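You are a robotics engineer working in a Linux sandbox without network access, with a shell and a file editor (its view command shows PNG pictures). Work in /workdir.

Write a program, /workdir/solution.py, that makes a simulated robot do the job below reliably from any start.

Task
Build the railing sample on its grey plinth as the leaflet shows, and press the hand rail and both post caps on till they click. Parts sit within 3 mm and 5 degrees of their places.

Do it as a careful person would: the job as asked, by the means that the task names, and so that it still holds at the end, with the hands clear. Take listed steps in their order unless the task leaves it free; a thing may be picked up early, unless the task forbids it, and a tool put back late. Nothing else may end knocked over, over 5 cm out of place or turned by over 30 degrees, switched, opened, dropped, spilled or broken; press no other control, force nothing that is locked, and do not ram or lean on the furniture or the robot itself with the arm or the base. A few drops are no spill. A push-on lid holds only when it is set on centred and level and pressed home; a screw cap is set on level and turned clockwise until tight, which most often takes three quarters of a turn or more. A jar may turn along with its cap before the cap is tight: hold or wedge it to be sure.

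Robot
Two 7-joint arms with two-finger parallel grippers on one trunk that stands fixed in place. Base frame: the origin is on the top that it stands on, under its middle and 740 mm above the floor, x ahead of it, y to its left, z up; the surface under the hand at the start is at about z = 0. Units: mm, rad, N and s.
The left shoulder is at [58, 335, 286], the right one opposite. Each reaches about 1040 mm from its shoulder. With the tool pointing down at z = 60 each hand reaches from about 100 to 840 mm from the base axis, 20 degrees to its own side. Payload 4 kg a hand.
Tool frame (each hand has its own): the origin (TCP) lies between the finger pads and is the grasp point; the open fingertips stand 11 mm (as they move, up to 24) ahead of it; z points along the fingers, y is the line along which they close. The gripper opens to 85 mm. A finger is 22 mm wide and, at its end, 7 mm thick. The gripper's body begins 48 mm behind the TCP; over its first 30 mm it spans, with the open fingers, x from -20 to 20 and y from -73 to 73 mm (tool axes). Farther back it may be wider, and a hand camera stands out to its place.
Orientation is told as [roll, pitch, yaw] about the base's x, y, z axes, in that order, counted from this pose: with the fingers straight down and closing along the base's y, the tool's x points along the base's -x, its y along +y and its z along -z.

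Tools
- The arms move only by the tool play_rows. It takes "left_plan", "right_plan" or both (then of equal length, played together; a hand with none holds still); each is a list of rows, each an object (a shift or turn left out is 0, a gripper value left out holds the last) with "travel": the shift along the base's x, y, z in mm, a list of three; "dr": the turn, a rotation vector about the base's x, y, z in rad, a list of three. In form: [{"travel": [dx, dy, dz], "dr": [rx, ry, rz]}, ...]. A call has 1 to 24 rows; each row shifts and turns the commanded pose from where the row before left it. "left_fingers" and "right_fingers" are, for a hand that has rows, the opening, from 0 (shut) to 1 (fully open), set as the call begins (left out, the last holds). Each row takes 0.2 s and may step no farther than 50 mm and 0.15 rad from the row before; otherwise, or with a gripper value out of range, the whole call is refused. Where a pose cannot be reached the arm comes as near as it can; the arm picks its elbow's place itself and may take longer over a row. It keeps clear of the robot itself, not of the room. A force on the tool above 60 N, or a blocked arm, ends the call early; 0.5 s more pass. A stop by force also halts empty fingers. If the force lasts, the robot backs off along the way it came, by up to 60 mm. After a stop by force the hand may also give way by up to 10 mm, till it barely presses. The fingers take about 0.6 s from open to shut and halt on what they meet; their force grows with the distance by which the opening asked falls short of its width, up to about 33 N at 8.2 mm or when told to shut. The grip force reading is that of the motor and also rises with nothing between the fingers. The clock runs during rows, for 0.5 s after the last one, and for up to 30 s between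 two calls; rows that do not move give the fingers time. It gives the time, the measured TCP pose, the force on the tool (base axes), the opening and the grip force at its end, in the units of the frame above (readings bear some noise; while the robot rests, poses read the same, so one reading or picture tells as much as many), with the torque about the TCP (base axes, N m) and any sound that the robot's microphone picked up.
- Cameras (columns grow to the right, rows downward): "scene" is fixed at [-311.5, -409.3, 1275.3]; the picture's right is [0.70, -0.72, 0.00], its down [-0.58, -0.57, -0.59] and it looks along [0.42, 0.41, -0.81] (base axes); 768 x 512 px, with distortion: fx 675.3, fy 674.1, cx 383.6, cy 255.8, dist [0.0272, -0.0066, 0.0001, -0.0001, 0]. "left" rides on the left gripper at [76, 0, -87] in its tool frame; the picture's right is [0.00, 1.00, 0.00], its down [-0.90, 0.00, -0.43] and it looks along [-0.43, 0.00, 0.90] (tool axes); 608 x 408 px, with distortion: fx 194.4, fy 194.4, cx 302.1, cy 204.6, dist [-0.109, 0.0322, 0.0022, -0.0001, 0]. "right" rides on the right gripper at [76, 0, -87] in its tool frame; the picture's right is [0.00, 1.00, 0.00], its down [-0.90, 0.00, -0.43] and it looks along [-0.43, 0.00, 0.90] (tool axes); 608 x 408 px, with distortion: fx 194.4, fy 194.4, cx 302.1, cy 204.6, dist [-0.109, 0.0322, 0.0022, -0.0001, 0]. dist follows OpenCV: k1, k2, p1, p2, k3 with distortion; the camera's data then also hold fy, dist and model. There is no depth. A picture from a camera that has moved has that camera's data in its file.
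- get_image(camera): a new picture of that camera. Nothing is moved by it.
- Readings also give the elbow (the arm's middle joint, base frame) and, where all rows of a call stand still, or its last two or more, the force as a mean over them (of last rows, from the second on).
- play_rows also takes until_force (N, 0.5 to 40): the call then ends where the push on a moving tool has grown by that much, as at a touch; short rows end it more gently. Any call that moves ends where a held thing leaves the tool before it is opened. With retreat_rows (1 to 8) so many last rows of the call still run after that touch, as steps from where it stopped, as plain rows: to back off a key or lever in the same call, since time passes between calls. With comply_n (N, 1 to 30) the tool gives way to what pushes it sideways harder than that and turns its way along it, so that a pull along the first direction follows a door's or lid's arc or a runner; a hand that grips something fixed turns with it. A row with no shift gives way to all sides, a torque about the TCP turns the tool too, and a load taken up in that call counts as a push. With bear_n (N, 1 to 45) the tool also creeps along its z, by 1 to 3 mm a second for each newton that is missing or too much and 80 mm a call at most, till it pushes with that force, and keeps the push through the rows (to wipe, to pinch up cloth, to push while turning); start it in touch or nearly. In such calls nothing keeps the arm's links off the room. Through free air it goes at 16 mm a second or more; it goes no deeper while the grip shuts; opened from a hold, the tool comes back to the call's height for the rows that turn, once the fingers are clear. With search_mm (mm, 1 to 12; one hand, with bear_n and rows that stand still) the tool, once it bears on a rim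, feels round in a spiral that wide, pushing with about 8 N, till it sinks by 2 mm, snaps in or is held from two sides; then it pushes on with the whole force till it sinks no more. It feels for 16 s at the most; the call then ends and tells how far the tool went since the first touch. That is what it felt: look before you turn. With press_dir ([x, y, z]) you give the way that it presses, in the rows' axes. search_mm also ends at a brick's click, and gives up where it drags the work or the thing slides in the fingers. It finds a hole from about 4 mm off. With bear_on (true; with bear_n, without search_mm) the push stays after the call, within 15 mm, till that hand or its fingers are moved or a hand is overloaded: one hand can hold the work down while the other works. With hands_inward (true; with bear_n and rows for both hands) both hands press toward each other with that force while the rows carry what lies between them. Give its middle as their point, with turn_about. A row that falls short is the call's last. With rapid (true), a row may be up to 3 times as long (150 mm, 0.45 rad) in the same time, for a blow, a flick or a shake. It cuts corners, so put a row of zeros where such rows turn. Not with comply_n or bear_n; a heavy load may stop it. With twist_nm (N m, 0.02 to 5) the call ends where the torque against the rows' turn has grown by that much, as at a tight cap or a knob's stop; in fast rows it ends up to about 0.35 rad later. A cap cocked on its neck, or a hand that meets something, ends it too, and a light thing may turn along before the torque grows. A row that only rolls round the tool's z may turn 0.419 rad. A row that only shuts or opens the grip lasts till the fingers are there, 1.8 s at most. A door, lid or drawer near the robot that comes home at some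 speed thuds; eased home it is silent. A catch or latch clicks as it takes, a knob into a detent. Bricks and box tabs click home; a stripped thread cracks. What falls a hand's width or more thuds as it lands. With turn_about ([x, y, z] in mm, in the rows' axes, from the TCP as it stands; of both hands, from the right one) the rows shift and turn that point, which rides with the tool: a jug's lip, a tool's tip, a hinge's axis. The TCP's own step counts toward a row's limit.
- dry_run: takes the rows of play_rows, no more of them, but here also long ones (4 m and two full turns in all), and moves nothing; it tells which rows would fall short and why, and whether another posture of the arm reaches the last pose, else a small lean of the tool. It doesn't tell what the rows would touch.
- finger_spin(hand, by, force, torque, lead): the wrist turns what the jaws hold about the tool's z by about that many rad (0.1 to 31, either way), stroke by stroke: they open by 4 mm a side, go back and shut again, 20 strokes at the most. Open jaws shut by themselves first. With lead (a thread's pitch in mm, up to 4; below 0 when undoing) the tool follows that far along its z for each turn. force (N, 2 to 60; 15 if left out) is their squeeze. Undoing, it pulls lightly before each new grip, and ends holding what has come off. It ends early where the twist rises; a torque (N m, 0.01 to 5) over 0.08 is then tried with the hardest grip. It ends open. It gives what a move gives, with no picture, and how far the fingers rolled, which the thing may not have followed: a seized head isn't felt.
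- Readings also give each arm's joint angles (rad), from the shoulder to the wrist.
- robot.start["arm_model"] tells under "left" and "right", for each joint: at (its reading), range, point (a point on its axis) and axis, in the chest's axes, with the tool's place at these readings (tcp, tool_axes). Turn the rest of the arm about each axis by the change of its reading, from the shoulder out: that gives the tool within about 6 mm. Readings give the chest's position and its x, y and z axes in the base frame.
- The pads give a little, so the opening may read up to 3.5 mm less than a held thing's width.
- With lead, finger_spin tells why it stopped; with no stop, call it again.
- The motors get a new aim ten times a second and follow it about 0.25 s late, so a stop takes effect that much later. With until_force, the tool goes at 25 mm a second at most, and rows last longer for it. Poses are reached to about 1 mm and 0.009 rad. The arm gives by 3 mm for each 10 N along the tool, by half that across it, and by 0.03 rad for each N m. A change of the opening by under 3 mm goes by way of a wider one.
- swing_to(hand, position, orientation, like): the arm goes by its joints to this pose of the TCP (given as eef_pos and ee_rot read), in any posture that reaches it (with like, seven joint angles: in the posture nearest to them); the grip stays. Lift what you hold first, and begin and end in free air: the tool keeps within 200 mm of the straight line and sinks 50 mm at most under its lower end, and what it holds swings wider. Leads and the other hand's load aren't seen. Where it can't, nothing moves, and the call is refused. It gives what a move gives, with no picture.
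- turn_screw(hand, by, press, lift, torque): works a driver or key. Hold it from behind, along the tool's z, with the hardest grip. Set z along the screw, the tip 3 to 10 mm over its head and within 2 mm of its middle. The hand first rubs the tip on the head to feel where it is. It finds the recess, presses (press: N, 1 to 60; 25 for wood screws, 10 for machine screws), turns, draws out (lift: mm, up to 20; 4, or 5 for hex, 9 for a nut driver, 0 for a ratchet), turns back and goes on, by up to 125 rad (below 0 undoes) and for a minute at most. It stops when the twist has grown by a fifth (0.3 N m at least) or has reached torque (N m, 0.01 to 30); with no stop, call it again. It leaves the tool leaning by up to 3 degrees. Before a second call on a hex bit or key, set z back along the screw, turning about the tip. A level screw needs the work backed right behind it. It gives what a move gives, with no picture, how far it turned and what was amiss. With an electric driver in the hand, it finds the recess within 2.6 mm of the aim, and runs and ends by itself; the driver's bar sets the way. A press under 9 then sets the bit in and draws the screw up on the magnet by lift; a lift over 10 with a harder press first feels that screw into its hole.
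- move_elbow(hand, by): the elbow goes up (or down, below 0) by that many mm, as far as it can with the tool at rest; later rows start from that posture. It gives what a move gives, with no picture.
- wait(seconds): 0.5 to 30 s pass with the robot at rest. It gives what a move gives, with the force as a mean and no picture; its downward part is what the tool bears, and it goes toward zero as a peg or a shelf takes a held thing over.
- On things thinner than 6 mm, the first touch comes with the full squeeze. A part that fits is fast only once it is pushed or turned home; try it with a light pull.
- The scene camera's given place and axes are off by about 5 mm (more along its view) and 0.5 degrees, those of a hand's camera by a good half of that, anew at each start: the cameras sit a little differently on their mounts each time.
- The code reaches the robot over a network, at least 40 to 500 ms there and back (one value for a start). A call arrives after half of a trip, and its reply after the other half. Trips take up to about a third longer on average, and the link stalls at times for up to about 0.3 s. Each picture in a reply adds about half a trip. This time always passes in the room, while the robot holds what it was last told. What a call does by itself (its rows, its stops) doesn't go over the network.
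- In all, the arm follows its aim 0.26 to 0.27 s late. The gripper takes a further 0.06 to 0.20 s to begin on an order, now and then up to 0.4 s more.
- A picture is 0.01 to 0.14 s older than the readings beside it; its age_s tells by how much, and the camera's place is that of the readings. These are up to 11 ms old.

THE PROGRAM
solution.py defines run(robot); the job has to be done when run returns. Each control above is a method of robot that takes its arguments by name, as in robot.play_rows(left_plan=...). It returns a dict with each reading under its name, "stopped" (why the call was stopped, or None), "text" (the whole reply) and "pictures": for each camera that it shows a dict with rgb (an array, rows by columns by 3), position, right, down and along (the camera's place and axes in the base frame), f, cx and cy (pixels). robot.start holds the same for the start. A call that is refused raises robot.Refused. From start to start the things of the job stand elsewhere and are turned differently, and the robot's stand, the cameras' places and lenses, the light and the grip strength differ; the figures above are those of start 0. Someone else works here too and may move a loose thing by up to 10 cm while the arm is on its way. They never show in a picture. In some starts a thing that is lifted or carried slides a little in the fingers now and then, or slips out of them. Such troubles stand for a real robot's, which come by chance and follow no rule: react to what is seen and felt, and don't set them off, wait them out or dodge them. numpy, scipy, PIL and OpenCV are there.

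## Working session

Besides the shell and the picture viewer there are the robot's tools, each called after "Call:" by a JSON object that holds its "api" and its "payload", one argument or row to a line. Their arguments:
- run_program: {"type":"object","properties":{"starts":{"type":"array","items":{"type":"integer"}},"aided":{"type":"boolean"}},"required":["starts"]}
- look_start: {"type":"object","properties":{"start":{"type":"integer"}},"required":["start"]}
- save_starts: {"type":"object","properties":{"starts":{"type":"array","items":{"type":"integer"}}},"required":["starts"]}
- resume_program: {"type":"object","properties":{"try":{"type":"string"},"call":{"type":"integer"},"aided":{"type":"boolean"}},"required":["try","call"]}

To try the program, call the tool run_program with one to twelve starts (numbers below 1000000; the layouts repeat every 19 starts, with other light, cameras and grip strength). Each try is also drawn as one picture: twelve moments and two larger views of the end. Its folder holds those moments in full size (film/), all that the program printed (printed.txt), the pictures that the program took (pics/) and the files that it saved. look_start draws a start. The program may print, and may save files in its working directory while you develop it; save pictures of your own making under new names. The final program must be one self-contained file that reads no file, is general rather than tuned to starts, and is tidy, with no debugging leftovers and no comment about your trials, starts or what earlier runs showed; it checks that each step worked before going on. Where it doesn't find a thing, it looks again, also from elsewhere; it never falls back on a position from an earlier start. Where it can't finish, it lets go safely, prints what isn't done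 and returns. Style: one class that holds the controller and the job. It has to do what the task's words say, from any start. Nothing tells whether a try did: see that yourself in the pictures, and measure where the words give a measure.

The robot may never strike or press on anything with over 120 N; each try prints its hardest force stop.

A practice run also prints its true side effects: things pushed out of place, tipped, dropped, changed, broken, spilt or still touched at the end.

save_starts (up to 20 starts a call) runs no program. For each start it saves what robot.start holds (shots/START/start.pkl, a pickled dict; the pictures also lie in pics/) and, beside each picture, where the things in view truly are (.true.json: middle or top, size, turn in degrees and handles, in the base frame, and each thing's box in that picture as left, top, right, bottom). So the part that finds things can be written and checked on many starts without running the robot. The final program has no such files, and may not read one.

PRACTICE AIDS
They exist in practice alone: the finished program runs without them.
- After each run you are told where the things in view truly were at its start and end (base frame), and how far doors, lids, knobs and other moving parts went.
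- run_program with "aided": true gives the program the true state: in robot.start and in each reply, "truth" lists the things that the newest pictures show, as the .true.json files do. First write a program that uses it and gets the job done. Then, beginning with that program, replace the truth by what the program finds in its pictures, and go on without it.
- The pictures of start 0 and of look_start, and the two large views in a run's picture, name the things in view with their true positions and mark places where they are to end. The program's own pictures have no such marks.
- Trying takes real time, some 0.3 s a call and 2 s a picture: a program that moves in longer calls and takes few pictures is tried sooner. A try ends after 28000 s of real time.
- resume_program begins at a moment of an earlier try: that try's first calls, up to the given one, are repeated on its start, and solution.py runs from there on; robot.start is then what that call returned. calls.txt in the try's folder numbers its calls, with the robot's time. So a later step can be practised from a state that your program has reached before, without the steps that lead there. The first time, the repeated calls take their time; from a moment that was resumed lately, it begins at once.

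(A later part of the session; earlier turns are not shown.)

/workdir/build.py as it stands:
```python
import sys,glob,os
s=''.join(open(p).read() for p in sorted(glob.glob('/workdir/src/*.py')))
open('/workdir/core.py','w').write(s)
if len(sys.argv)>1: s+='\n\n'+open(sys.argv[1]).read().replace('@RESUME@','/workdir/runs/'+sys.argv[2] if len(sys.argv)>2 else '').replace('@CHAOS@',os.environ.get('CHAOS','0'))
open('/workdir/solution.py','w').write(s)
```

```bash
cd /workdir && cat src/h_plan.py
```

```text
    # ------------------------------------------------------------------------ choosing hand and grasp

    def postures(self, hand, tools):
        """The joint angles at these tool poses, or None if the arm cannot go through them in one posture."""
        chain = []
        for tool in tools:
            chain.append(arm_angles(self.shoulder[hand], tool))
            if chain[-1] is None or np.abs(chain[-1] - chain[-2:][0]).max() > 1.2:
                return None
        return chain

    def leg(self, hand, tools):
        """The tool's poses down to a grasp or a seat, with their cost; None if the arm cannot reach them."""
        chain = self.postures(hand, tools + [raised(tools[-1], 60)])
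        if chain is None:
            return None
        crowding = max(0, 300 - math.dist(tools[-1][:2, 3], self.shoulder[other_hand(hand)][:2])) / 30
        failures = sum(distance(tools[-1], tool) < 15 and np.linalg.norm(turn_between(tools[-1], tool)) < 0.15
                       for tool in self.failed)
        return SimpleNamespace(tools=tools, chain=chain, cost=max(map(strain, chain)) + crowding + 3 * failures,
                               opening=None, squeeze=None)

    def finger_room(self, hand, leg, thing, grasp):
        """The widest opening with which the hand can pass along a leg, and the cost of the squeeze."""
        obstacles, width = self.obstacles(hand, but=[thing], other_arm=False), grip_width(thing.kind, grasp)
        for path in (leg.tools[-1:], poses_between(leg.tools + [raised(leg.tools[-1], 60)], 12)):
            chain = self.postures(hand, path)
            if chain is None or self.gap(hand, chain, hand_boxes(width + 1), obstacles) < 2:
                return None, math.inf
        for slack, cost in ((8, 0), (5, 0.5), (3.5, 1.5), (2.5, 3)):
            boxes = hand_boxes(width + 2 * slack)
            if self.gap(hand, chain, boxes, obstacles) > 2:
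                return width + 2 * slack, cost + 6 * (self.hover(hand, path[-1], boxes, obstacles) is None)
        return None, math.inf

    def grip_frame(self, thing):
        """The pose for which a part is gripped: its own, but level for a skirt that hangs askew round its post."""
        seat = thing.kind == "skirt" and self.seat_of(thing)
        if not seat:
            return thing.pose
        level = min((seat.pose @ change for change in symmetries("skirt")),
                    key=lambda at: np.linalg.norm(turn_between(at, thing.pose)))
        return nudged(level, middle_of(thing) - middle_of(changed(thing, pose=level)))

    def options(self, hand, things, seats):
        """All the ways in which this hand can reach one of the things, and then one of the seats."""
        legs = {}
        for thing in things:
            twins = [changed(thing, pose=thing.pose @ change) for change in symmetries(thing.kind)]
            frames = [self.grip_frame(twin) for twin in twins]
            for cost, grasp in grasps_of(thing.kind, max(frame[2, 2] for frame in frames) > 0.9):
                picks = []
                for twin, frame in zip(twins, frames):
                    tool = frame @ grasp
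                    if tool[2, 2] < -0.3 and abs(tool[2, 1]) < (0.3 if thing.kind == "baluster" else 0.55):
                        key = (tool.round(2) + 0.0).tobytes()
                        if key not in legs:
                            legs[key] = self.leg(hand, [raised(tool, 40), tool])
                        picks += [(twin.pose, legs[key])] if legs[key] else []
                for n, (seat, way) in enumerate((seat, way) for seat in seats for way in seat.ways if picks):
                    key = (n, grasp.tobytes())
                    if key not in legs:
                        legs[key] = self.leg(hand, [over_seat(seat, *step) @ grasp for step in way + [(0, 0)]])
                    put = legs[key]
                    for frame, pick in picks if put else ():
                        swings = np.abs(np.diff([self.angles(hand), pick.chain[0], put.chain[0]], axis=0)).max(1).sum()
                        yield SimpleNamespace(hand=hand, thing=thing, frame=frame, grasp=grasp, pick=pick, put=put,
                                              seat=seat, way=way, cost=cost + pick.cost + put.cost + 0.3 * swings
                                              + 0.5 * self.parked[hand])

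    def plan(self, things, seats):
        """The best choice of part, seat, hand and grasp, or None if there is none."""
        options = [option for hand in HANDS for option in self.options(hand, things, seats)]
        best, lowest = None, math.inf
        for option in sorted(options, key=lambda option: option.cost):
            hand, cost = option.hand, option.cost
            if cost >= lowest:
                break
            for leg in (option.pick, option.put):
                if cost < lowest and leg.squeeze is None:
                    leg.opening, leg.squeeze = self.finger_room(hand, leg, option.thing, option.grasp)
                cost += leg.squeeze or 0
            if cost < lowest:
                option.room = self.room_for(hand, option.pick.chain + option.put.chain)
                if option.room is not None:
                    best, lowest = option, cost
        return best

    def room_for(self, hand, chain):
        """The room that an arm needs for these postures, or None if the other arm cannot keep out of it."""
        room = grown(np.vstack([arm_and_hand(self.shoulder[hand], angles) for angles in chain]), 20)
        return None if self.parking(other_hand(hand), room) is None else room

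    def standing(self, thing):
        """All that stands on the table besides this thing."""
        return np.vstack([self.room[1:], self.clutter, MAST[:3], *self.base.values(), boxes_of(self.others(thing))])

    def spare_seats(self, thing, rests, near, gap=25):
        """Free places to put a part down in one of these ways, nearest first: for each, its seats in all turns."""
        boxes = self.standing(thing)
        spots = [spot for spot in np.mgrid[150:self.far_x - 80:60, -500:self.far_y - 100:60].reshape(2, -1).T
                 if all(math.dist(spot, bad) > 30 for bad in self.bad_spots)]
        for rest in rests:
            yaws = np.arange(0, 2 * math.pi / (min(thing.shape.turns, 8) if rest[2, 2] > 0.9 else 1), math.pi / 4)
            found = 0
            for spot in sorted(spots, key=lambda spot: math.dist(spot, near)):
                places = [pose((*spot, 0), yaw=yaw) @ rest for yaw in yaws if found < 12]
                places = [place for place in places if clearance(placed(thing.shape.boxes, place), boxes, gap) == gap]
                if places:
                    found += 1
                    yield [spare_seat(thing.kind, place) for place in places]

    def plan_stopover(self, things, seats):
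        """A plan to put a part down where, and how, one of the hands can take it on to its seat."""
        for thing in things:
            here = thing.pose
            rests = [np.eye(4)] + [rest for rest in fallen_poses(thing.kind) if rest[2, 2] > here[2, 2] + 0.5]
            for spares in self.spare_seats(thing, rests, (here[:2, 3] + seats[0].pose[:2, 3]) / 2):
                useful = []
                for spare in spares:
                    thing.pose = spare.pose
                    useful += [spare] if spare.pose[2, 2] < 0.5 or self.plan([thing], seats) else []
                thing.pose = here
                if plan := self.plan([thing], useful):
                    return plan
        return None

    def plan_roll(self, thing):
        """A plan to stand a rail that does not show its holes on an edge, so that it rolls on the same way; or None."""
        if on_its_side(thing):
            if thing.pose[:3, 2] @ self.rolling < 0:
                thing.pose = thing.pose @ flip(thing.kind)
            on_edge = raised(resting(thing.kind, turn((0.6, 0, 0))), 3)
            for spares in self.spare_seats(thing, [on_edge], thing.pose[:2, 3]):
                if plan := self.plan([thing], spares):
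                    return plan
        return None

    def can_grip(self, thing, without=None):
        """Whether a hand can get round a part where it is, or could if another were not there."""
        everything, self.things = self.things, self.others(without)
        plan, self.things = self.plan([thing], [spare_seat(thing.kind, thing.pose)]), everything
        return plan is not None

    def plan_clearing(self, thing):
        """A plan to move a loose part aside that keeps the hands from this one, or None."""
        if self.can_grip(thing):
            return None
        blockers = [other for other in self.others(thing, *self.built(), *self.all_of("baluster"))
                    if other.kind in HOLDS and distance(other.pose, thing.pose) < 250 and self.can_grip(thing, other)]
        for other, gap in itertools.product(blockers, (110, 60)):
            for spares in self.spare_seats(other, [np.eye(4)], other.pose[:2, 3], gap):
                if plan := self.plan([other], spares):
                    return plan
        return None

    def plan_put_down(self):
        """A plan to put the held part down, turned as little as may be."""
        hand, thing, grasp = self.hand, self.held, inverse(self.in_hand)
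        changes = symmetries(thing.kind)
        rests = sorted([np.eye(4)] + fallen_poses(thing.kind),
                       key=lambda rest: -max((rest @ change)[2, :3] @ thing.pose[2, :3] for change in changes))
        for spares in self.spare_seats(thing, rests, thing.pose[:2, 3]):
            seats = [changed(spare, pose=spare.pose @ change) for spare in spares for change in changes]
            for seat in sorted(seats, key=lambda seat: np.linalg.norm(turn_between(thing.pose, seat.pose)))[:8]:
                put = self.leg(hand, [over_seat(seat, *step) @ grasp for step in seat.ways[0] + [(10, 0)]])
                if put:
                    put.opening, _ = self.finger_room(hand, put, thing, grasp)
                if put and put.opening:
                    return SimpleNamespace(hand=hand, seat=seat, way=seat.ways[0], put=put)
        return None

    def plan_drag(self, thing):
        """A plan to draw a part to where it can be gripped, or at least into the open; or None."""
        boxes, around, here, ways = boxes_of([thing]), self.standing(thing), thing.pose, []
        around = around[corners_of(around)[..., 2].max(1) > heights_of(boxes)[0] + 3]
        for bearing, length in itertools.product(np.arange(12) * math.pi / 6, (50, 100)):
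            shift = turn(UP * bearing)[:, 0] * length
            gaps = [clearance(placed(boxes, pose(shift * share)), around, 60) for share in np.linspace(0, 1, 12)]
            if min(gaps) > min(gaps[0], 3) - 1.5 and here[0, 3] + shift[0] > min(here[0, 3] - 1, 40):
                thing.pose = nudged(here, shift)
                ways.append((100 * (not self.can_grip(thing)) + length / 2 - gaps[-1], shift))
        thing.pose = here
        for _, shift in sorted(ways, key=lambda way: way[0]):
            for _, hand, leg in sorted(self.drags(thing, shift), key=lambda option: option[0]):
                chain = self.postures(hand, poses_between(leg.tools + [raised(leg.tools[-1], 60)], 12))
                if chain and self.gap(hand, chain, hand_boxes(0), self.obstacles(hand, [thing], other_arm=False)) > 2:
                    room = self.room_for(hand, leg.chain)
                    if room is not None:
                        return SimpleNamespace(hand=hand, thing=thing, leg=leg, room=room)
        return None

    def drags(self, thing, shift):
        """The ways to shift a part with the shut fingertips in it, or on it behind its middle, as (cost, hand, leg)."""
        leads = (0, 16) if thing.kind == "skirt" else (-HOLDS[thing.kind][0] / 4,)
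        low = np.r_[middle_of(thing)[:2], max(5, heights_of(boxes_of([thing]))[1] - 14)]
        for hand, yaw, pitch, lead in itertools.product(HANDS, np.arange(8) * math.pi / 4,
                                                        (0, 0.3, -0.3, 0.6, -0.6, 0.8, -0.8), leads):
            axes = turn(UP * yaw) @ turn((0, pitch, 0)) @ DOWN_AXES
            tool = pose(low + lead * unit(shift) - axes @ (-11 * np.sign(axes[2, 0]), 0, finger_reach(0)), axes)
            if leg := self.leg(hand, [raised(tool, 40), tool, nudged(tool, shift)]):
                yield leg.cost + 4 * abs(pitch) + lead / 8, hand, leg

    def hover(self, hand, tool, carried, obstacles):
        """The nearest pose over this one, or else aslant from it, from which hand and load can swing away; or None."""
        slants = [unit(turn(UP * k * math.pi / 4) @ (1, 0, rise)) for rise in (1.5, 0.4) for k in range(8)]
        for way in [UP] + slants:
            gaps = []
            for length in range(0, 260, 20):
                above = nudged(tool, way * length)
                chain = self.postures(hand, [tool, above])
                gaps.append(self.gap(hand, chain[1:], carried, obstacles) if chain else -math.inf)
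                if gaps[-1] > MARGIN:
                    return above
                if not chain or gaps[-1] < min(2, gaps[0] - 3):
                    break
        return None

    def free_over(self, hand, tool):
        """The pose from which the hand, as it is now, comes down to this one; the same, if there is none better."""
        above = self.hover(hand, tool, self.carried(hand), self.obstacles(hand))
        return tool if above is None else above

    def approach(self, hand, tool):
        """Swing to a free pose over this one, and come down to it on a straight line."""
        above = self.free_over(hand, tool)
        angles = arm_angles(self.shoulder[hand], above)
        if angles is None:
            raise Trouble("the place is out of reach")
        self.travel(hand, angles)
        if above[2, 3] > tool[2, 3]:
            self.settle(hand, tool)

    def bring(self, goal):
        """Carry the held part to a pose: level, slowly and low if there is such a way, else by swings."""
        hand, thing, grasp = self.hand, self.held, inverse(self.in_hand)
        carried, obstacles = self.carried(hand), self.obstacles(hand)
        there, track = arm_angles(self.shoulder[hand], goal @ grasp), None
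        spin = turn_between(thing.pose, goal)
        if there is not None and math.dist(thing.pose[2, :3], goal[2, :3]) < 0.1:
            roll = (there - self.angles(hand)) @ [1, 0, 0, 0, 0, 0, -1]
            track = low_track(thing.kind, self.aim[hand] @ self.in_hand, goal, roll + wrap(spin[2] - roll),
                              placed(carried, grasp), np.vstack([obstacles, grown(self.base[hand], 12)]),
                              lambda at: arm_angles(self.shoulder[hand], at @ grasp))
        chain = track and self.postures(hand, poses_between([at @ grasp for at in track[1:-1]], 15))
        if not (chain and self.gap(hand, chain, carried, obstacles) > 4
                and self.follow(hand, [at @ grasp for at in track[1:]])):
            self.withdraw(hand, 15)
            self.approach(hand, goal @ grasp)

    def withdraw(self, hand, rise):
        """Go straight up by that much, and on till the hand and its load are in free air."""
        up = raised(self.tool(hand), np.clip(CEILING - self.tool(hand)[2, 3], 1, rise))
        free = self.free_over(hand, up)
        for goal in [up, free] if math.dist(up[:2, 3], free[:2, 3]) > 1 else [free]:
            if self.slide(hand, goal, step=12):
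                raise Trouble(f"the {hand} hand was stopped on its way up")
```

```bash
cd /workdir && cat x_dev.py && python build.py x_dev.py
```

```text
import pickle,time,traceback,os
np.set_printoptions(precision=1,suppress=True,linewidth=220)
RESUME='@RESUME@'
LOG=None
CHAOS=@CHAOS@
def log(*a):
    print(*a,file=LOG); LOG.flush()
def vec(v): return '('+' '.join(f'{x:.1f}' for x in v)+')'
def rel(a,b):
    d=inverse(a)@b; return vec(d[:3,3])+vec(np.degrees(Rotation.from_matrix(d[:3,:3]).as_rotvec()))
class Dev(RailingBuilder):
    n=0
    def call(self,control,**a):
        self.n+=1; robot=self.robot; outer=self
        class R:
            Refused=robot.Refused
            def __getattr__(s,name):
                def f(**a):
                    try: r=getattr(robot,name)(**a)
                    except robot.Refused as e: log(f'  #{outer.n} REFUSED',name,str(e)[:100],a.get('position')); raise
                    outer.note(name,a,r); return r
                return f
        self.robot=R()
        try: return super().call(control,**a)
        finally: self.robot=robot
    def note(self,control,a,r):
        h=a.get('hand') or a.get('camera') or ('left' if 'left_plan' in a else 'right')
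        if control=='get_image': return
        extra={k.replace('until_force','uf').replace(h+'_',''):(round(v*85) if 'fingers' in k else v) for k,v in a.items() if 'plan' not in k and k not in('hand','position','orientation','like','press_dir')}
        if h+'_plan' in a and 'fingers' not in extra: extra['d']=vec(np.sum([x.get('travel',[0,0,0]) for x in a[h+'_plan']],0))
        known=[k for k in r if k!='text']
        notes=[l[:170] for l in r['text'].split('\n') if (l.split(':')[0] not in known or 'click' in l or 'heard' in l or 'sound' in l) and not l.startswith('stopped')]
        st=(r['stopped'] or ''); st='TOUCH' if 'as much as was asked' in st else st.split('): ')[-1][:90]
        log(f"  #{self.n} {r['clock']:.0f}s {'sw' if control=='swing_to' else ''} {h[0]}",' '.join(f'{k}={v}' for k,v in extra.items()),'>',vec(r[h+'_eef_pos']),'F'+vec(r[h+'_contact_force']),'w',r[h+'_width'],st,*notes)
    def fit(self,thing,view,doubt,others,*a,**k):
        r=super().fit(thing,view,doubt,others,*a,**k); t=changed(thing,pose=thing.pose if r is None else r); e=evidence(t,[view],others)
        log(f'  #{self.n} fit',thing.kind,'FAILED' if r is None else rel(thing.pose,r),f'sup {e.support:.2f} gaps {2*(e.support-e.presence):.2f} seen {e.seen:.0f}')
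        self.pics.append((self.n,thing.kind,view.camera,view.own_boxes,[(t.kind,t.pose)]+[(x.kind,x.pose) for x in self.things if x is not thing]))
        return r
    def save(self):
        d={k:v for k,v in vars(self).items() if k not in('robot','views','pics','state')}
        d['state']={k:v for k,v in self.state.items() if k not in('pictures','truth')}
        pickle.dump(d,open(f'state_{self.n}.pkl','wb'))
    def stand_clear(self):
        log('END',sum(t.built for t in self.things)); self.save(); super().stand_clear()
    def add_part(self,kind):
        try: super().add_part(kind)
        except Trouble as e:
            if str(e).startswith('no ') or 'drawn' in str(e): log(f'TROUBLE #{self.n}',e); self.save()
            raise
    def recover(self):
        try: super().recover()
        except Trouble as e: log(f'TROUBLE #{self.n} in recovery',e); self.save(); raise
    def all_found(self):
        log('MISSING',self.missing()); return super().all_found()
    def survey(self):
        if RESUME: return
        super().survey(); log('SURVEY',[(t.kind,t.pose[:2,3].round(1).tolist(),round(math.degrees(yaw_of(t.pose)),1)) for t in self.things if t.kind!='baluster'],len(self.clutter),'cpu',time.process_time())
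    def look_again(self):
        old=list(self.things); log(f'LOOK #{self.n}',np.array(self.doubtful).round().tolist()); self.save(); super().look_again()
        log('FOUND',[(t.kind,vec(apply(t.pose,t.shape.inner.mean(0))),vec(t.pose[:3,2])) for t in self.things if not any(t is o for o in old)])
    def find(self,kinds,views,area,least=0.45,fallen=False):
        if fallen: pickle.dump(([changed(v,image=v.image.clip(0,255).astype(np.uint8),open=None) for v in views],area,self.things),open(f'look_{self.n}.pkl','wb'))
        return super().find(kinds,views,area,least,fallen)
    def withdraw(self,hand,rise):
        if self.held is not None: log('SWINGCARRY',self.held.kind)
        return super().withdraw(hand,rise)
    def probe(self,seat):
        a=seat.pose; h=self.height_over(seat); r=super().probe(seat); log(f'PROBE #{self.n} {self.held.kind} at {h:.1f}',r,rel(a,seat.pose)); return r
    def check_hold(self,view):
        a=self.in_hand; st=still_there(view,self.marks) if self.marks else -1; r=super().check_hold(view)
        log(f'SLID #{self.n}' if r else f'HOLD #{self.n}',self.held.kind,f'still {st:.2f}',r,rel(a,self.in_hand))
        return r
    drop=None; dropped=()
    def follow(self,hand,tools,**g):
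        if self.held is not None and self.drop is not None and len(tools)>3 and not g:
            T=poses_between([self.aim[hand]]+tools,15); f=self.drop; self.drop=None
            super().follow(hand,T[1:max(2,int(len(T)*f))]); t=self.held; self.held=None
            self.fingers(hand,HOLDS[t.kind][0]+6); self.lose(t); log('DROP',t.kind,vec(t.pose[:3,3])); raise Trouble('test drop')
        return super().follow(hand,tools,**g)
    def carry(self,plan):
        k=plan.thing.kind; key=(k,len(self.open_seats(k))); self.drop=None
        if CHAOS and key not in self.dropped:
            self.dropped+=(key,)
            if RNG.random()<CHAOS*{'baluster':0.6,'light':1.5,'cap':1.5}.get(k,1): self.drop=RNG.uniform(0.55,1.02)
        self.save(); z=plan.grasp[:3,2]
        log(f'PICK #{self.n}',plan.thing.kind,plan.hand,vec(plan.thing.pose[:3,3]),'pitch',round(math.copysign(math.acos(max(-1,min(1,-z[2]))),plan.grasp[2,0]),2),'open',plan.pick.opening,plan.put.opening,'to',vec(plan.seat.pose[:3,3]),f'cost {plan.cost:.1f} cpu',round(time.process_time()))
        try: super().carry(plan)
        except Trouble as e: log(f'TROUBLE #{self.n}',e,'at',vec(self.tool(self.hand)[:3,3])); raise
    def set_on(self,plan):
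        t=self.held; self.last=None
        try: super().set_on(plan)
        finally:
            if self.last is not None: log(f'SITS #{self.n}',t.kind,rel(plan.seat.host.pose@plan.seat.offset,self.last),t.built)
    def locate(self,thing,view):
        r=super().locate(thing,view); log(f'LOCATE #{self.n}',thing.kind,None if r is None else rel(thing.pose,r),round(detail_votes(changed(thing,pose=thing.pose if r is None else r),[view],self.others(thing)),1)); return r
    def let_go(self,plan):
        t=self.held; r=super().let_go(plan); self.last=t.pose; return r
    def set_down(self,plan):
        log(f'SETDOWN #{self.n}',self.held.kind,vec(plan.seat.pose[:3,3]),vec(plan.seat.pose[2,:3])); super().set_down(plan)
    def tip_over(self,plan):
        log(f'TIP #{self.n}',self.held.kind,vec(self.held.pose[:3,3]),vec(self.held.pose[:3,2])); self.snap('scene'); super().tip_over(plan)
    def drag(self,plan):
        log(f'DRAG #{self.n}',plan.thing.kind,plan.hand,[vec(t[:3,3]) for t in plan.leg.tools],vec(plan.leg.tools[0][:3,2])); super().drag(plan)
    def insert(self,seat):
        r=super().insert(seat); log(f'INSERT #{self.n}',self.held.kind,r,rel(seat.pose,self.held.pose),'clicked',self.clicked); return r
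def run(robot):
    global LOG,RNG
    RNG=np.random.default_rng(int(robot.start['pictures']['scene']['rgb'].sum()) if not RESUME else 1)
    LOG=open('log.txt','w')
    if RESUME:
        b=Dev.__new__(Dev); vars(b).update(pickle.load(open(RESUME,'rb'))); b.robot=robot
        for t in b.things: t.shape=SHAPES[t.kind]
        for k,v in dict(width=0,rolling=np.zeros(3),regrips=0,bad_spots=[],misread=np.eye(4),marks=None).items(): vars(b).setdefault(k,v)
    else: b=Dev(robot)
    b.pics=[]
    try: b.do_job()
    except Exception as e: log(traceback.format_exc()); print('ERR',e)
    pickle.dump(b.pics,open('fits.pkl','wb'))
    print('built',sum(t.built for t in b.things),'cpu',round(time.process_time()))
```

Call:
{"api": "run_program", "payload": {
  "starts": [104,105,106,107,108,109,110,111,112,113,114,115]
}}

```text
start 104: the program ran to its end; ended at 1085 s after 640 calls; force stops 0; side effects: none; picture: runs/030_start104/film.png
truly, at the start (base frame, mm): post skirt middle [134.0, 232.0, 9.0], turned 4.0 degrees; post sleeve middle [493.0, 37.0, 95.0], turned 165.0 degrees; foot block middle [222.0, 298.0, 12.0], turned -98.0 degrees; amber post light middle [160.0, -125.0, 21.0], turned -14.0 degrees; post skirt middle [194.0, 104.0, 9.0], turned 172.0 degrees; post sleeve middle [163.0, -298.0, 95.0], turned -65.0 degrees; foot block middle [302.0, 67.0, 12.0], turned -142.0 degrees; amber post light middle [230.0, -124.0, 21.0], turned 3.0 degrees; thick bottom rail middle [395.0, 423.0, 14.0], turned -4.0 degrees; silver top rail middle [358.0, 491.0, 9.0], turned -2.0 degrees; black baluster middle [353.0, -129.0, 71.0], turned -89.0 degrees; black baluster middle [389.0, -129.0, 71.0], turned -89.0 degrees; black baluster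 middle [425.0, -129.0, 71.0], turned -89.0 degrees; black baluster middle [461.0, -128.0, 71.0], turned -89.0 degrees; black baluster middle [497.0, -128.0, 71.0], turned -89.0 degrees; black baluster middle [533.0, -127.0, 71.0], turned -89.0 degrees
truly, at the end (base frame, mm): post skirt middle [387.0, 320.0, 37.0], turned 0.0 degrees; post sleeve middle [387.0, 27.0, 127.0], turned 90.0 degrees; foot block middle [387.0, 115.0, 40.0], turned -90.0 degrees; amber post light middle [387.0, 320.0, 231.0], turned 91.0 degrees; post skirt middle [387.0, 20.0, 37.0], turned 90.0 degrees; post sleeve middle [387.0, 313.0, 127.0], turned -90.0 degrees; foot block middle [387.0, 225.0, 40.0], turned -90.0 degrees; amber post light middle [387.0, 20.0, 231.0], turned 0.0 degrees; thick bottom rail middle [387.0, 169.0, 65.0], turned -90.0 degrees; silver top rail middle [387.0, 170.0, 177.0], turned -90.0 degrees; black baluster middle [386.0, 169.0, 120.0], turned -29.0 degrees; black baluster middle [387.0, 138.0, 120.0], turned -73.0 degrees; black baluster middle [386.0, 76.0, 120.0], turned -46.0 degrees; black baluster middle [387.0, 200.0, 120.0], turned -37.0 degrees; black baluster middle [386.0, 231.0, 120.0], turned -29.0 degrees; black baluster middle [386.0, 263.0, 120.0], turned 15.0 degrees
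Trying again: the baluster slipped out of the fingers.
Trying again: the baluster slipped out of the fingers.
Trying again: the light slipped out of the fingers.
The railing is built.
built 20 cpu 53

start 105: the program ran to its end; ended at 1407 s after 707 calls; force stops 0; side effects: none; picture: runs/030_start105/film.png
truly, at the start (base frame, mm): post skirt middle [130.0, 246.0, 9.0], turned -72.0 degrees; post sleeve middle [495.0, 227.0, 95.0], turned 122.0 degrees; foot block middle [187.0, 164.0, 12.0], turned 46.0 degrees; amber post light middle [301.0, -337.0, 21.0], turned -18.0 degrees; post skirt middle [480.0, -94.0, 9.0], turned -66.0 degrees; post sleeve middle [616.0, 80.0, 95.0], turned -42.0 degrees; foot block middle [214.0, -131.0, 12.0], turned 74.0 degrees; amber post light middle [227.0, 41.0, 21.0], turned 159.0 degrees; thick bottom rail middle [407.0, 425.0, 14.0], turned 0.0 degrees; silver top rail middle [333.0, 523.0, 9.0], turned -14.0 degrees; black baluster middle [382.0, -186.0, 71.0], turned -121.0 degrees; black baluster middle [413.0, -204.0, 71.0], turned -121.0 degrees; black baluster middle [444.0, -223.0, 71.0], turned -121.0 degrees; black baluster middle [475.0, -241.0, 71.0], turned -121.0 degrees; black baluster middle [506.0, -259.0, 71.0], turned -121.0 degrees; black baluster middle [537.0, -278.0, 71.0], turned -121.0 degrees
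truly, at the end (base frame, mm): post skirt middle [387.0, 320.0, 37.0], turned -90.0 degrees; post sleeve middle [388.0, 27.0, 127.0], turned 90.0 degrees; foot block middle [386.0, 225.0, 40.0], turned 0.0 degrees; amber post light middle [387.0, 320.0, 231.0], turned 90.0 degrees; post skirt middle [387.0, 20.0, 37.0], turned 0.0 degrees; post sleeve middle [387.0, 313.0, 127.0], turned -90.0 degrees; foot block middle [386.0, 115.0, 40.0], turned 90.0 degrees; amber post light middle [388.0, 20.0, 231.0], turned -180.0 degrees; thick bottom rail middle [388.0, 169.0, 65.0], turned -90.0 degrees; black baluster middle [388.0, 76.0, 120.0], turned -142.0 degrees; black baluster middle [388.0, 108.0, 120.0], turned -151.0 degrees; black baluster middle [388.0, 263.0, 120.0], turned -23.0 degrees; black baluster middle [388.0, 231.0, 120.0], turned -135.0 degrees; black baluster middle [388.0, 201.0, 120.0], turned -28.0 degrees; black baluster middle [388.0, 139.0, 120.0], turned -23.0 degrees; black baluster middle [387.0, 169.0, 120.0], turned -55.0 degrees
Trying again: the right arm finds no free way.
Trying again: the right arm finds no free way.
Trying again: the baluster slipped out of the fingers.
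Trying again: the cap had to be drawn into the open.
The railing is built.
built 20 cpu 94

start 106: the program ran to its end; ended at 1003 s after 598 calls; force stops 0; side effects: none; picture: runs/030_start106/film.png
truly, at the start (base frame, mm): post skirt middle [104.0, 137.0, 9.0], turned 140.0 degrees; post sleeve middle [226.0, 58.0, 95.0], turned 150.0 degrees; foot block middle [487.0, 243.0, 12.0], turned -173.0 degrees; amber post light middle [99.0, 27.0, 21.0], turned -70.0 degrees; post skirt middle [464.0, -418.0, 9.0], turned 99.0 degrees; post sleeve middle [492.0, -51.0, 95.0], turned 69.0 degrees; foot block middle [373.0, -161.0, 12.0], turned -90.0 degrees; amber post light middle [579.0, -124.0, 21.0], turned -23.0 degrees; thick bottom rail middle [352.0, 324.0, 14.0], turned 4.0 degrees; silver top rail middle [403.0, 389.0, 9.0], turned 1.0 degrees; black baluster middle [300.0, -280.0, 71.0], turned -96.0 degrees; black baluster middle [336.0, -284.0, 71.0], turned -96.0 degrees; black baluster middle [372.0, -287.0, 71.0], turned -96.0 degrees; black baluster middle [407.0, -291.0, 71.0], turned -96.0 degrees; black baluster middle [443.0, -294.0, 71.0], turned -96.0 degrees; black baluster middle [479.0, -298.0, 71.0], turned -96.0 degrees
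truly, at the end (base frame, mm): post skirt middle [387.0, 221.0, 37.0], turned 0.0 degrees; post sleeve middle [387.0, 214.0, 127.0], turned -90.0 degrees; foot block middle [387.0, 125.0, 40.0], turned 180.0 degrees; amber post light middle [387.0, 220.0, 231.0], turned 0.0 degrees; post skirt middle [387.0, -80.0, 37.0], turned -180.0 degrees; post sleeve middle [387.0, -73.0, 127.0], turned 90.0 degrees; foot block middle [387.0, 15.0, 40.0], turned -90.0 degrees; amber post light middle [387.0, -80.0, 231.0], turned 0.0 degrees; thick bottom rail middle [387.0, 69.0, 65.0], turned -90.0 degrees; silver top rail middle [387.0, 69.0, 177.0], turned -90.0 degrees; black baluster middle [387.0, 162.0, 120.0], turned -5.0 degrees; black baluster middle [386.0, 131.0, 120.0], turned 10.0 degrees; black baluster middle [387.0, 100.0, 120.0], turned -24.0 degrees; black baluster middle [386.0, 7.0, 120.0], turned -28.0 degrees; black baluster middle [386.0, 38.0, 120.0], turned -32.0 degrees; black baluster middle [387.0, -24.0, 120.0], turned -49.0 degrees
Trying again: the baluster has slid in the fingers.
Trying again: the cap had to be drawn into the open.
The railing is built.
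built 20 cpu 53

start 107: the program ran to its end; ended at 1063 s after 562 calls; force stops 0; side effects: none; picture: runs/030_start107/film.png
truly, at the start (base frame, mm): post skirt middle [207.0, 492.0, 9.0], turned 178.0 degrees; post sleeve middle [138.0, -160.0, 95.0], turned -71.0 degrees; foot block middle [447.0, 399.0, 12.0], turned -17.0 degrees; amber post light middle [80.0, 144.0, 21.0], turned -141.0 degrees; post skirt middle [404.0, 53.0, 9.0], turned 81.0 degrees; post sleeve middle [605.0, 150.0, 95.0], turned 82.0 degrees; foot block middle [457.0, 334.0, 12.0], turned 80.0 degrees; amber post light middle [171.0, 314.0, 21.0], turned 83.0 degrees; thick bottom rail middle [353.0, 573.0, 14.0], turned 1.0 degrees; silver top rail middle [314.0, 647.0, 9.0], turned 2.0 degrees; black baluster middle [300.0, -105.0, 71.0], turned -78.0 degrees; black baluster middle [335.0, -98.0, 71.0], turned -78.0 degrees; black baluster middle [370.0, -90.0, 71.0], turned -78.0 degrees; black baluster middle [405.0, -83.0, 71.0], turned -78.0 degrees; black baluster middle [441.0, -75.0, 71.0], turned -78.0 degrees; black baluster middle [476.0, -67.0, 71.0], turned -78.0 degrees
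truly, at the end (base frame, mm): post skirt middle [337.0, 470.0, 37.0], turned 180.0 degrees; post sleeve middle [336.0, 463.0, 127.0], turned -90.0 degrees; foot block middle [337.0, 265.0, 40.0], turned 0.0 degrees; amber post light middle [337.0, 170.0, 231.0], turned -90.0 degrees; post skirt middle [337.0, 170.0, 37.0], turned 90.0 degrees; post sleeve middle [337.0, 177.0, 127.0], turned 90.0 degrees; foot block middle [337.0, 375.0, 40.0], turned 90.0 degrees; amber post light middle [336.0, 470.0, 231.0], turned 90.0 degrees; thick bottom rail middle [336.0, 319.0, 65.0], turned -90.0 degrees; black baluster middle [336.0, 412.0, 120.0], turned -9.0 degrees; black baluster middle [337.0, 257.0, 120.0], turned -27.0 degrees; black baluster middle [336.0, 226.0, 120.0], turned -30.0 degrees; black baluster middle [336.0, 288.0, 120.0], turned -2.0 degrees; black baluster middle [336.0, 319.0, 120.0], turned -5.0 degrees; black baluster middle [336.0, 350.0, 120.0], turned 4.0 degrees; black baluster middle [336.0, 381.0, 120.0], turned 5.0 degrees
Trying again: the block is not where it was.
The railing is built.
built 20 cpu 46

start 108: the program ran to its end; ended at 1111 s after 570 calls; force stops 0; side effects: none; picture: runs/030_start108/film.png
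truly, at the start (base frame, mm): post skirt middle [47.0, 715.0, 9.0], turned 20.0 degrees; post sleeve middle [231.0, 181.0, 95.0], turned -180.0 degrees; foot block middle [87.0, 516.0, 12.0], turned 45.0 degrees; amber post light middle [-9.0, 433.0, 21.0], turned 179.0 degrees; post skirt middle [180.0, 319.0, 9.0], turned -119.0 degrees; post sleeve middle [493.0, 527.0, 95.0], turned 3.0 degrees; foot block middle [145.0, 549.0, 12.0], turned -46.0 degrees; amber post light middle [183.0, 88.0, 21.0], turned -51.0 degrees; thick bottom rail middle [341.0, 791.0, 14.0], turned -1.0 degrees; silver top rail middle [353.0, 857.0, 9.0], turned -1.0 degrees; black baluster middle [343.0, 152.0, 71.0], turned -112.0 degrees; black baluster middle [376.0, 139.0, 71.0], turned -112.0 degrees; black baluster middle [410.0, 126.0, 71.0], turned -112.0 degrees; black baluster middle [443.0, 112.0, 71.0], turned -112.0 degrees; black baluster middle [477.0, 99.0, 71.0], turned -112.0 degrees; black baluster middle [510.0, 86.0, 71.0], turned -112.0 degrees
truly, at the end (base frame, mm): post skirt middle [337.0, 670.0, 37.0], turned 0.0 degrees; post sleeve middle [337.0, 377.0, 127.0], turned 90.0 degrees; foot block middle [337.0, 464.0, 40.0], turned 90.0 degrees; amber post light middle [337.0, 670.0, 231.0], turned -90.0 degrees; post skirt middle [337.0, 370.0, 37.0], turned -90.0 degrees; post sleeve middle [337.0, 663.0, 127.0], turned -90.0 degrees; foot block middle [337.0, 574.0, 40.0], turned -90.0 degrees; amber post light middle [336.0, 370.0, 231.0], turned 0.0 degrees; thick bottom rail middle [337.0, 519.0, 65.0], turned -90.0 degrees; silver top rail middle [337.0, 519.0, 177.0], turned -90.0 degrees; black baluster middle [337.0, 612.0, 120.0], turned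 -28.0 degrees; black baluster middle [337.0, 581.0, 120.0], turned -28.0 degrees; black baluster middle [337.0, 550.0, 120.0], turned -36.0 degrees; black baluster middle [336.0, 488.0, 120.0], turned -26.0 degrees; black baluster middle [336.0, 457.0, 120.0], turned -36.0 degrees; black baluster middle [336.0, 519.0, 120.0], turned -29.0 degrees
The railing is built.
built 20 cpu 43

start 109: the program ran to its end; ended at 1041 s after 621 calls; force stops 0; side effects: none; picture: runs/030_start109/film.png
truly, at the start (base frame, mm): post skirt middle [204.0, 254.0, 9.0], turned 94.0 degrees; post sleeve middle [154.0, -181.0, 95.0], turned 56.0 degrees; foot block middle [230.0, 64.0, 12.0], turned -107.0 degrees; amber post light middle [209.0, -64.0, 21.0], turned 148.0 degrees; post skirt middle [211.0, 141.0, 9.0], turned 49.0 degrees; post sleeve middle [442.0, -31.0, 95.0], turned 19.0 degrees; foot block middle [133.0, -19.0, 12.0], turned 118.0 degrees; amber post light middle [73.0, -73.0, 21.0], turned 160.0 degrees; thick bottom rail middle [263.0, 360.0, 14.0], turned -179.0 degrees; silver top rail middle [330.0, 424.0, 9.0], turned -7.0 degrees; black baluster middle [363.0, -316.0, 71.0], turned -71.0 degrees; black baluster middle [397.0, -304.0, 71.0], turned -71.0 degrees; black baluster middle [431.0, -293.0, 71.0], turned -71.0 degrees; black baluster middle [465.0, -281.0, 71.0], turned -71.0 degrees; black baluster middle [499.0, -269.0, 71.0], turned -71.0 degrees; black baluster middle [533.0, -258.0, 71.0], turned -71.0 degrees
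truly, at the end (base frame, mm): post skirt middle [337.0, -30.0, 37.0], turned 0.0 degrees; post sleeve middle [337.0, 263.0, 127.0], turned -90.0 degrees; foot block middle [337.0, 64.0, 40.0], turned -90.0 degrees; amber post light middle [336.0, -30.0, 231.0], turned -180.0 degrees; post skirt middle [337.0, 270.0, 37.0], turned 0.0 degrees; post sleeve middle [337.0, -24.0, 127.0], turned 90.0 degrees; foot block middle [337.0, 175.0, 40.0], turned -180.0 degrees; amber post light middle [336.0, 270.0, 231.0], turned -90.0 degrees; thick bottom rail middle [336.0, 119.0, 65.0], turned 90.0 degrees; silver top rail middle [337.0, 120.0, 177.0], turned -90.0 degrees; black baluster middle [336.0, 26.0, 120.0], turned -29.0 degrees; black baluster middle [337.0, 212.0, 120.0], turned -17.0 degrees; black baluster middle [337.0, 181.0, 120.0], turned -27.0 degrees; black baluster middle [336.0, 150.0, 120.0], turned -25.0 degrees; black baluster middle [336.0, 119.0, 120.0], turned -32.0 degrees; black baluster middle [336.0, 88.0, 120.0], turned -40.0 degrees
The railing is built.
built 20 cpu 54

start 110: the program ran to its end; ended at 928 s after 551 calls; force stops 0; side effects: none; picture: runs/030_start110/film.png
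truly, at the start (base frame, mm): post skirt middle [89.0, 235.0, 9.0], turned -167.0 degrees; post sleeve middle [227.0, 183.0, 95.0], turned 55.0 degrees; foot block middle [217.0, 287.0, 12.0], turned -124.0 degrees; amber post light middle [272.0, 8.0, 21.0], turned -35.0 degrees; post skirt middle [132.0, -46.0, 9.0], turned -109.0 degrees; post sleeve middle [259.0, 103.0, 95.0], turned -11.0 degrees; foot block middle [498.0, 48.0, 12.0], turned 16.0 degrees; amber post light middle [299.0, -214.0, 21.0], turned 13.0 degrees; thick bottom rail middle [387.0, 409.0, 14.0], turned -1.0 degrees; silver top rail middle [373.0, 491.0, 9.0], turned 4.0 degrees; black baluster middle [434.0, -267.0, 71.0], turned -60.0 degrees; black baluster middle [465.0, -249.0, 71.0], turned -60.0 degrees; black baluster middle [496.0, -231.0, 71.0], turned -60.0 degrees; black baluster middle [527.0, -212.0, 71.0], turned -60.0 degrees; black baluster middle [558.0, -194.0, 71.0], turned -60.0 degrees; black baluster middle [589.0, -176.0, 71.0], turned -60.0 degrees
truly, at the end (base frame, mm): post skirt middle [387.0, 319.0, 37.0], turned 180.0 degrees; post sleeve middle [387.0, 27.0, 127.0], turned 90.0 degrees; foot block middle [388.0, 225.0, 40.0], turned -180.0 degrees; amber post light middle [387.0, 19.0, 231.0], turned 0.0 degrees; post skirt middle [387.0, 20.0, 37.0], turned -90.0 degrees; post sleeve middle [387.0, 313.0, 127.0], turned -90.0 degrees; foot block middle [387.0, 115.0, 40.0], turned 0.0 degrees; amber post light middle [387.0, 319.0, 231.0], turned 90.0 degrees; thick bottom rail middle [388.0, 169.0, 65.0], turned -90.0 degrees; black baluster middle [388.0, 76.0, 120.0], turned -8.0 degrees; black baluster middle [388.0, 262.0, 120.0], turned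 -62.0 degrees; black baluster middle [388.0, 231.0, 120.0], turned -10.0 degrees; black baluster middle [388.0, 200.0, 120.0], turned 12.0 degrees; black baluster middle [388.0, 169.0, 120.0], turned -6.0 degrees; black baluster middle [388.0, 138.0, 120.0], turned -15.0 degrees; black baluster middle [388.0, 107.0, 120.0], turned -11.0 degrees
The railing is built.
built 20 cpu 49

start 111: the program ran to its end; ended at 1413 s after 732 calls; force stops 0; side effects: none; picture: runs/030_start111/film.png
truly, at the start (base frame, mm): post skirt middle [129.0, 228.0, 9.0], turned 173.0 degrees; post sleeve middle [415.0, -381.0, 95.0], turned 133.0 degrees; foot block middle [112.0, 30.0, 12.0], turned 71.0 degrees; amber post light middle [105.0, -463.0, 21.0], turned -4.0 degrees; post skirt middle [566.0, -203.0, 9.0], turned 148.0 degrees; post sleeve middle [454.0, -204.0, 95.0], turned 15.0 degrees; foot block middle [153.0, -161.0, 12.0], turned 14.0 degrees; amber post light middle [218.0, -278.0, 21.0], turned 80.0 degrees; thick bottom rail middle [330.0, 173.0, 14.0], turned -8.0 degrees; silver top rail middle [339.0, 242.0, 9.0], turned 2.0 degrees; black baluster middle [221.0, -515.0, 71.0], turned -80.0 degrees; black baluster middle [256.0, -509.0, 71.0], turned -80.0 degrees; black baluster middle [291.0, -502.0, 71.0], turned -80.0 degrees; black baluster middle [327.0, -496.0, 71.0], turned -80.0 degrees; black baluster middle [362.0, -489.0, 71.0], turned -80.0 degrees; black baluster middle [398.0, -483.0, 71.0], turned -80.0 degrees
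truly, at the end (base frame, mm): post skirt middle [337.0, 69.0, 37.0], turned -180.0 degrees; post sleeve middle [337.0, 63.0, 127.0], turned -90.0 degrees; amber post light middle [338.0, -231.0, 231.0], turned 0.0 degrees; post skirt middle [337.0, -230.0, 37.0], turned 180.0 degrees; post sleeve middle [337.0, -223.0, 127.0], turned 90.0 degrees; amber post light middle [337.0, 70.0, 231.0], turned -180.0 degrees; thick bottom rail middle [338.0, -80.0, 65.0], turned -90.0 degrees; black baluster middle [337.0, -49.0, 120.0], turned 7.0 degrees; black baluster middle [338.0, -111.0, 120.0], turned -40.0 degrees; black baluster middle [337.0, 13.0, 120.0], turned -9.0 degrees; black baluster middle [338.0, -18.0, 120.0], turned -8.0 degrees; black baluster middle [338.0, -80.0, 120.0], turned 9.0 degrees; black baluster middle [338.0, -142.0, 120.0], turned 6.0 degrees; black baluster middle [338.0, -173.0, 120.0], turned -3.0 degrees; post cap middle [337.0, 70.0, 257.0], turned 90.0 degrees; post cap middle [338.0, -231.0, 257.0], turned -180.0 degrees
Trying again: the baluster slipped out of the fingers.
Trying again: the baluster slipped out of the fingers.
Trying again: the top rail slipped out of the fingers.
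Trying again: the right arm finds no free way.
Trying again: the left arm finds no free way.
Trying again: the cap slipped out of the fingers.
Trying again: the left arm finds no free way.
Trying again: the left arm finds no free way.
The railing is built.
built 20 cpu 205

start 112: the program ran to its end; ended at 1222 s after 583 calls; force stops 0; side effects: none; picture: runs/030_start112/film.png
truly, at the start (base frame, mm): post skirt middle [502.0, 434.0, 9.0], turned 108.0 degrees; post sleeve middle [572.0, 274.0, 95.0], turned -70.0 degrees; foot block middle [482.0, 316.0, 12.0], turned 67.0 degrees; amber post light middle [161.0, 402.0, 21.0], turned 158.0 degrees; post skirt middle [191.0, 587.0, 9.0], turned -130.0 degrees; post sleeve middle [238.0, 265.0, 95.0], turned -154.0 degrees; foot block middle [215.0, 480.0, 12.0], turned 37.0 degrees; amber post light middle [77.0, 224.0, 21.0], turned 15.0 degrees; thick bottom rail middle [368.0, 715.0, 14.0], turned 1.0 degrees; silver top rail middle [403.0, 801.0, 9.0], turned -2.0 degrees; black baluster middle [214.0, 19.0, 71.0], turned -67.0 degrees; black baluster middle [247.0, 34.0, 71.0], turned -67.0 degrees; black baluster middle [280.0, 48.0, 71.0], turned -67.0 degrees; black baluster middle [314.0, 62.0, 71.0], turned -67.0 degrees; black baluster middle [347.0, 76.0, 71.0], turned -67.0 degrees; black baluster middle [380.0, 91.0, 71.0], turned -67.0 degrees
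truly, at the end (base frame, mm): post skirt middle [387.0, 319.0, 37.0], turned 89.0 degrees; post sleeve middle [387.0, 613.0, 127.0], turned -90.0 degrees; foot block middle [387.0, 415.0, 40.0], turned 90.0 degrees; amber post light middle [386.0, 320.0, 231.0], turned 180.0 degrees; post skirt middle [387.0, 620.0, 37.0], turned 180.0 degrees; post sleeve middle [387.0, 327.0, 127.0], turned 90.0 degrees; foot block middle [387.0, 525.0, 40.0], turned 0.0 degrees; amber post light middle [387.0, 620.0, 231.0], turned 0.0 degrees; thick bottom rail middle [387.0, 471.0, 65.0], turned -90.0 degrees; black baluster middle [387.0, 564.0, 120.0], turned -8.0 degrees; black baluster middle [387.0, 533.0, 120.0], turned 4.0 degrees; black baluster middle [387.0, 502.0, 120.0], turned 8.0 degrees; black baluster middle [387.0, 471.0, 120.0], turned 1.0 degrees; black baluster middle [387.0, 439.0, 120.0], turned -4.0 degrees; black baluster middle [387.0, 408.0, 120.0], turned -4.0 degrees; black baluster middle [387.0, 378.0, 120.0], turned 5.0 degrees
The railing is built.
built 20 cpu 75

start 113: the program ran to its end; ended at 992 s after 599 calls; force stops 0; side effects: none; picture: runs/030_start113/film.png
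truly, at the start (base frame, mm): post skirt middle [230.0, 183.0, 9.0], turned 144.0 degrees; post sleeve middle [642.0, -169.0, 95.0], turned -7.0 degrees; foot block middle [214.0, -15.0, 12.0], turned 58.0 degrees; amber post light middle [127.0, 17.0, 21.0], turned -44.0 degrees; post skirt middle [538.0, -97.0, 9.0], turned 174.0 degrees; post sleeve middle [532.0, 12.0, 95.0], turned 76.0 degrees; foot block middle [388.0, -205.0, 12.0], turned -105.0 degrees; amber post light middle [68.0, -140.0, 21.0], turned -15.0 degrees; thick bottom rail middle [326.0, 304.0, 14.0], turned 0.0 degrees; silver top rail middle [402.0, 369.0, 9.0], turned 6.0 degrees; black baluster middle [426.0, -323.0, 71.0], turned -82.0 degrees; black baluster middle [461.0, -318.0, 71.0], turned -82.0 degrees; black baluster middle [497.0, -313.0, 71.0], turned -82.0 degrees; black baluster middle [533.0, -308.0, 71.0], turned -82.0 degrees; black baluster middle [568.0, -303.0, 71.0], turned -82.0 degrees; black baluster middle [604.0, -298.0, 71.0], turned -82.0 degrees
truly, at the end (base frame, mm): post skirt middle [387.0, 220.0, 37.0], turned 180.0 degrees; post sleeve middle [387.0, 213.0, 127.0], turned -90.0 degrees; foot block middle [387.0, 126.0, 40.0], turned 90.0 degrees; amber post light middle [387.0, -80.0, 231.0], turned -90.0 degrees; post skirt middle [387.0, -80.0, 37.0], turned 90.0 degrees; post sleeve middle [387.0, -73.0, 127.0], turned 90.0 degrees; amber post light middle [386.0, 219.0, 231.0], turned 0.0 degrees; thick bottom rail middle [387.0, 69.0, 65.0], turned -90.0 degrees; black baluster middle [387.0, 162.0, 120.0], turned -29.0 degrees; black baluster middle [387.0, 131.0, 120.0], turned -33.0 degrees; black baluster middle [387.0, 100.0, 120.0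], turned -55.0 degrees; post cap middle [386.0, 219.0, 257.0], turned 90.0 degrees; post cap middle [387.0, -80.0, 257.0], turned 0.0 degrees; brown hand rail middle [387.0, 69.0, 187.0], turned -90.0 degrees; gold hub middle [209.0, -675.0, 17.0], turned -90.0 degrees; short point middle [298.0, -625.0, 11.0], turned -88.0 degrees
Trying again: the skirt is not where it was.
The railing is built.
built 20 cpu 72

start 114: the program ran to its end; ended at 1007 s after 597 calls; force stops 0; side effects: none; picture: runs/030_start114/film.png
truly, at the start (base frame, mm): post skirt middle [182.0, 308.0, 9.0], turned 42.0 degrees; post sleeve middle [165.0, 90.0, 95.0], turned 176.0 degrees; foot block middle [115.0, 452.0, 12.0], turned 115.0 degrees; amber post light middle [69.0, -123.0, 21.0], turned 148.0 degrees; post skirt middle [473.0, 229.0, 9.0], turned -13.0 degrees; post sleeve middle [358.0, -250.0, 95.0], turned -148.0 degrees; foot block middle [121.0, 147.0, 12.0], turned 117.0 degrees; amber post light middle [22.0, 100.0, 21.0], turned 137.0 degrees; thick bottom rail middle [330.0, 470.0, 14.0], turned 2.0 degrees; silver top rail middle [342.0, 552.0, 9.0], turned 0.0 degrees; black baluster middle [215.0, -47.0, 71.0], turned -103.0 degrees; black baluster middle [251.0, -55.0, 71.0], turned -103.0 degrees; black baluster middle [286.0, -63.0, 71.0], turned -103.0 degrees; black baluster middle [321.0, -71.0, 71.0], turned -103.0 degrees; black baluster middle [356.0, -79.0, 71.0], turned -103.0 degrees; black baluster middle [391.0, -88.0, 71.0], turned -103.0 degrees
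truly, at the end (base frame, mm): post skirt middle [337.0, 370.0, 37.0], turned 0.0 degrees; post sleeve middle [337.0, 363.0, 127.0], turned -90.0 degrees; foot block middle [337.0, 275.0, 40.0], turned 90.0 degrees; amber post light middle [338.0, 70.0, 231.0], turned 90.0 degrees; post skirt middle [337.0, 70.0, 37.0], turned -90.0 degrees; post sleeve middle [337.0, 77.0, 127.0], turned 90.0 degrees; foot block middle [337.0, 165.0, 40.0], turned 89.0 degrees; amber post light middle [337.0, 370.0, 231.0], turned 90.0 degrees; thick bottom rail middle [338.0, 219.0, 65.0], turned -90.0 degrees; black baluster middle [337.0, 219.0, 120.0], turned -47.0 degrees; black baluster middle [337.0, 312.0, 120.0], turned -30.0 degrees; black baluster middle [337.0, 281.0, 120.0], turned -37.0 degrees; black baluster middle [338.0, 250.0, 120.0], turned -61.0 degrees; black baluster middle [338.0, 188.0, 120.0], turned -53.0 degrees; black baluster middle [338.0, 157.0, 120.0], turned -61.0 degrees; black baluster middle [338.0, 127.0, 120.0], turned -128.0 degrees
The railing is built.
built 20 cpu 50

start 115: the program ran to its end; ended at 1254 s after 656 calls; force stops 0; side effects: none; picture: runs/030_start115/film.png
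truly, at the start (base frame, mm): post skirt middle [157.0, 539.0, 9.0], turned -43.0 degrees; post sleeve middle [554.0, -148.0, 95.0], turned 170.0 degrees; foot block middle [574.0, 90.0, 12.0], turned 179.0 degrees; amber post light middle [516.0, -296.0, 21.0], turned 4.0 degrees; post skirt middle [219.0, -380.0, 9.0], turned 44.0 degrees; post sleeve middle [369.0, -356.0, 95.0], turned 115.0 degrees; foot block middle [228.0, -85.0, 12.0], turned 88.0 degrees; amber post light middle [532.0, -20.0, 21.0], turned -51.0 degrees; thick bottom rail middle [384.0, 366.0, 14.0], turned 0.0 degrees; silver top rail middle [404.0, 436.0, 9.0], turned -2.0 degrees; black baluster middle [205.0, -217.0, 71.0], turned -102.0 degrees; black baluster middle [241.0, -224.0, 71.0], turned -102.0 degrees; black baluster middle [276.0, -232.0, 71.0], turned -102.0 degrees; black baluster middle [311.0, -240.0, 71.0], turned -102.0 degrees; black baluster middle [346.0, -247.0, 71.0], turned -102.0 degrees; black baluster middle [381.0, -255.0, 71.0], turned -102.0 degrees
truly, at the end (base frame, mm): post skirt middle [387.0, 269.0, 37.0], turned -90.0 degrees; post sleeve middle [387.0, 262.0, 127.0], turned -90.0 degrees; foot block middle [388.0, 65.0, 40.0], turned -180.0 degrees; amber post light middle [387.0, 269.0, 231.0], turned 0.0 degrees; post skirt middle [387.0, -30.0, 37.0], turned 180.0 degrees; post sleeve middle [387.0, -24.0, 127.0], turned 90.0 degrees; amber post light middle [387.0, -30.0, 231.0], turned -90.0 degrees; thick bottom rail middle [387.0, 119.0, 65.0], turned -90.0 degrees; black baluster middle [387.0, 25.0, 120.0], turned -52.0 degrees; black baluster middle [387.0, 57.0, 120.0], turned -29.0 degrees; post cap middle [387.0, -30.0,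 257.0], turned 0.0 degrees; post cap middle [387.0, 269.0, 257.0], turned -90.0 degrees; brown hand rail middle [387.0, 119.0, 187.0], turned -90.0 degrees; gold hub middle [209.0, -625.0, 17.0], turned -90.0 degrees; short point middle [293.0, -635.0, 11.0], turned -88.0 degrees; short point middle [298.0, -575.0, 11.0], turned -88.0 degrees
Trying again: the skirt slipped out of the fingers.
Trying again: the skirt has slid in the fingers.
Trying again: the sleeve slipped out of the fingers.
The railing is built.
built 20 cpu 69
```

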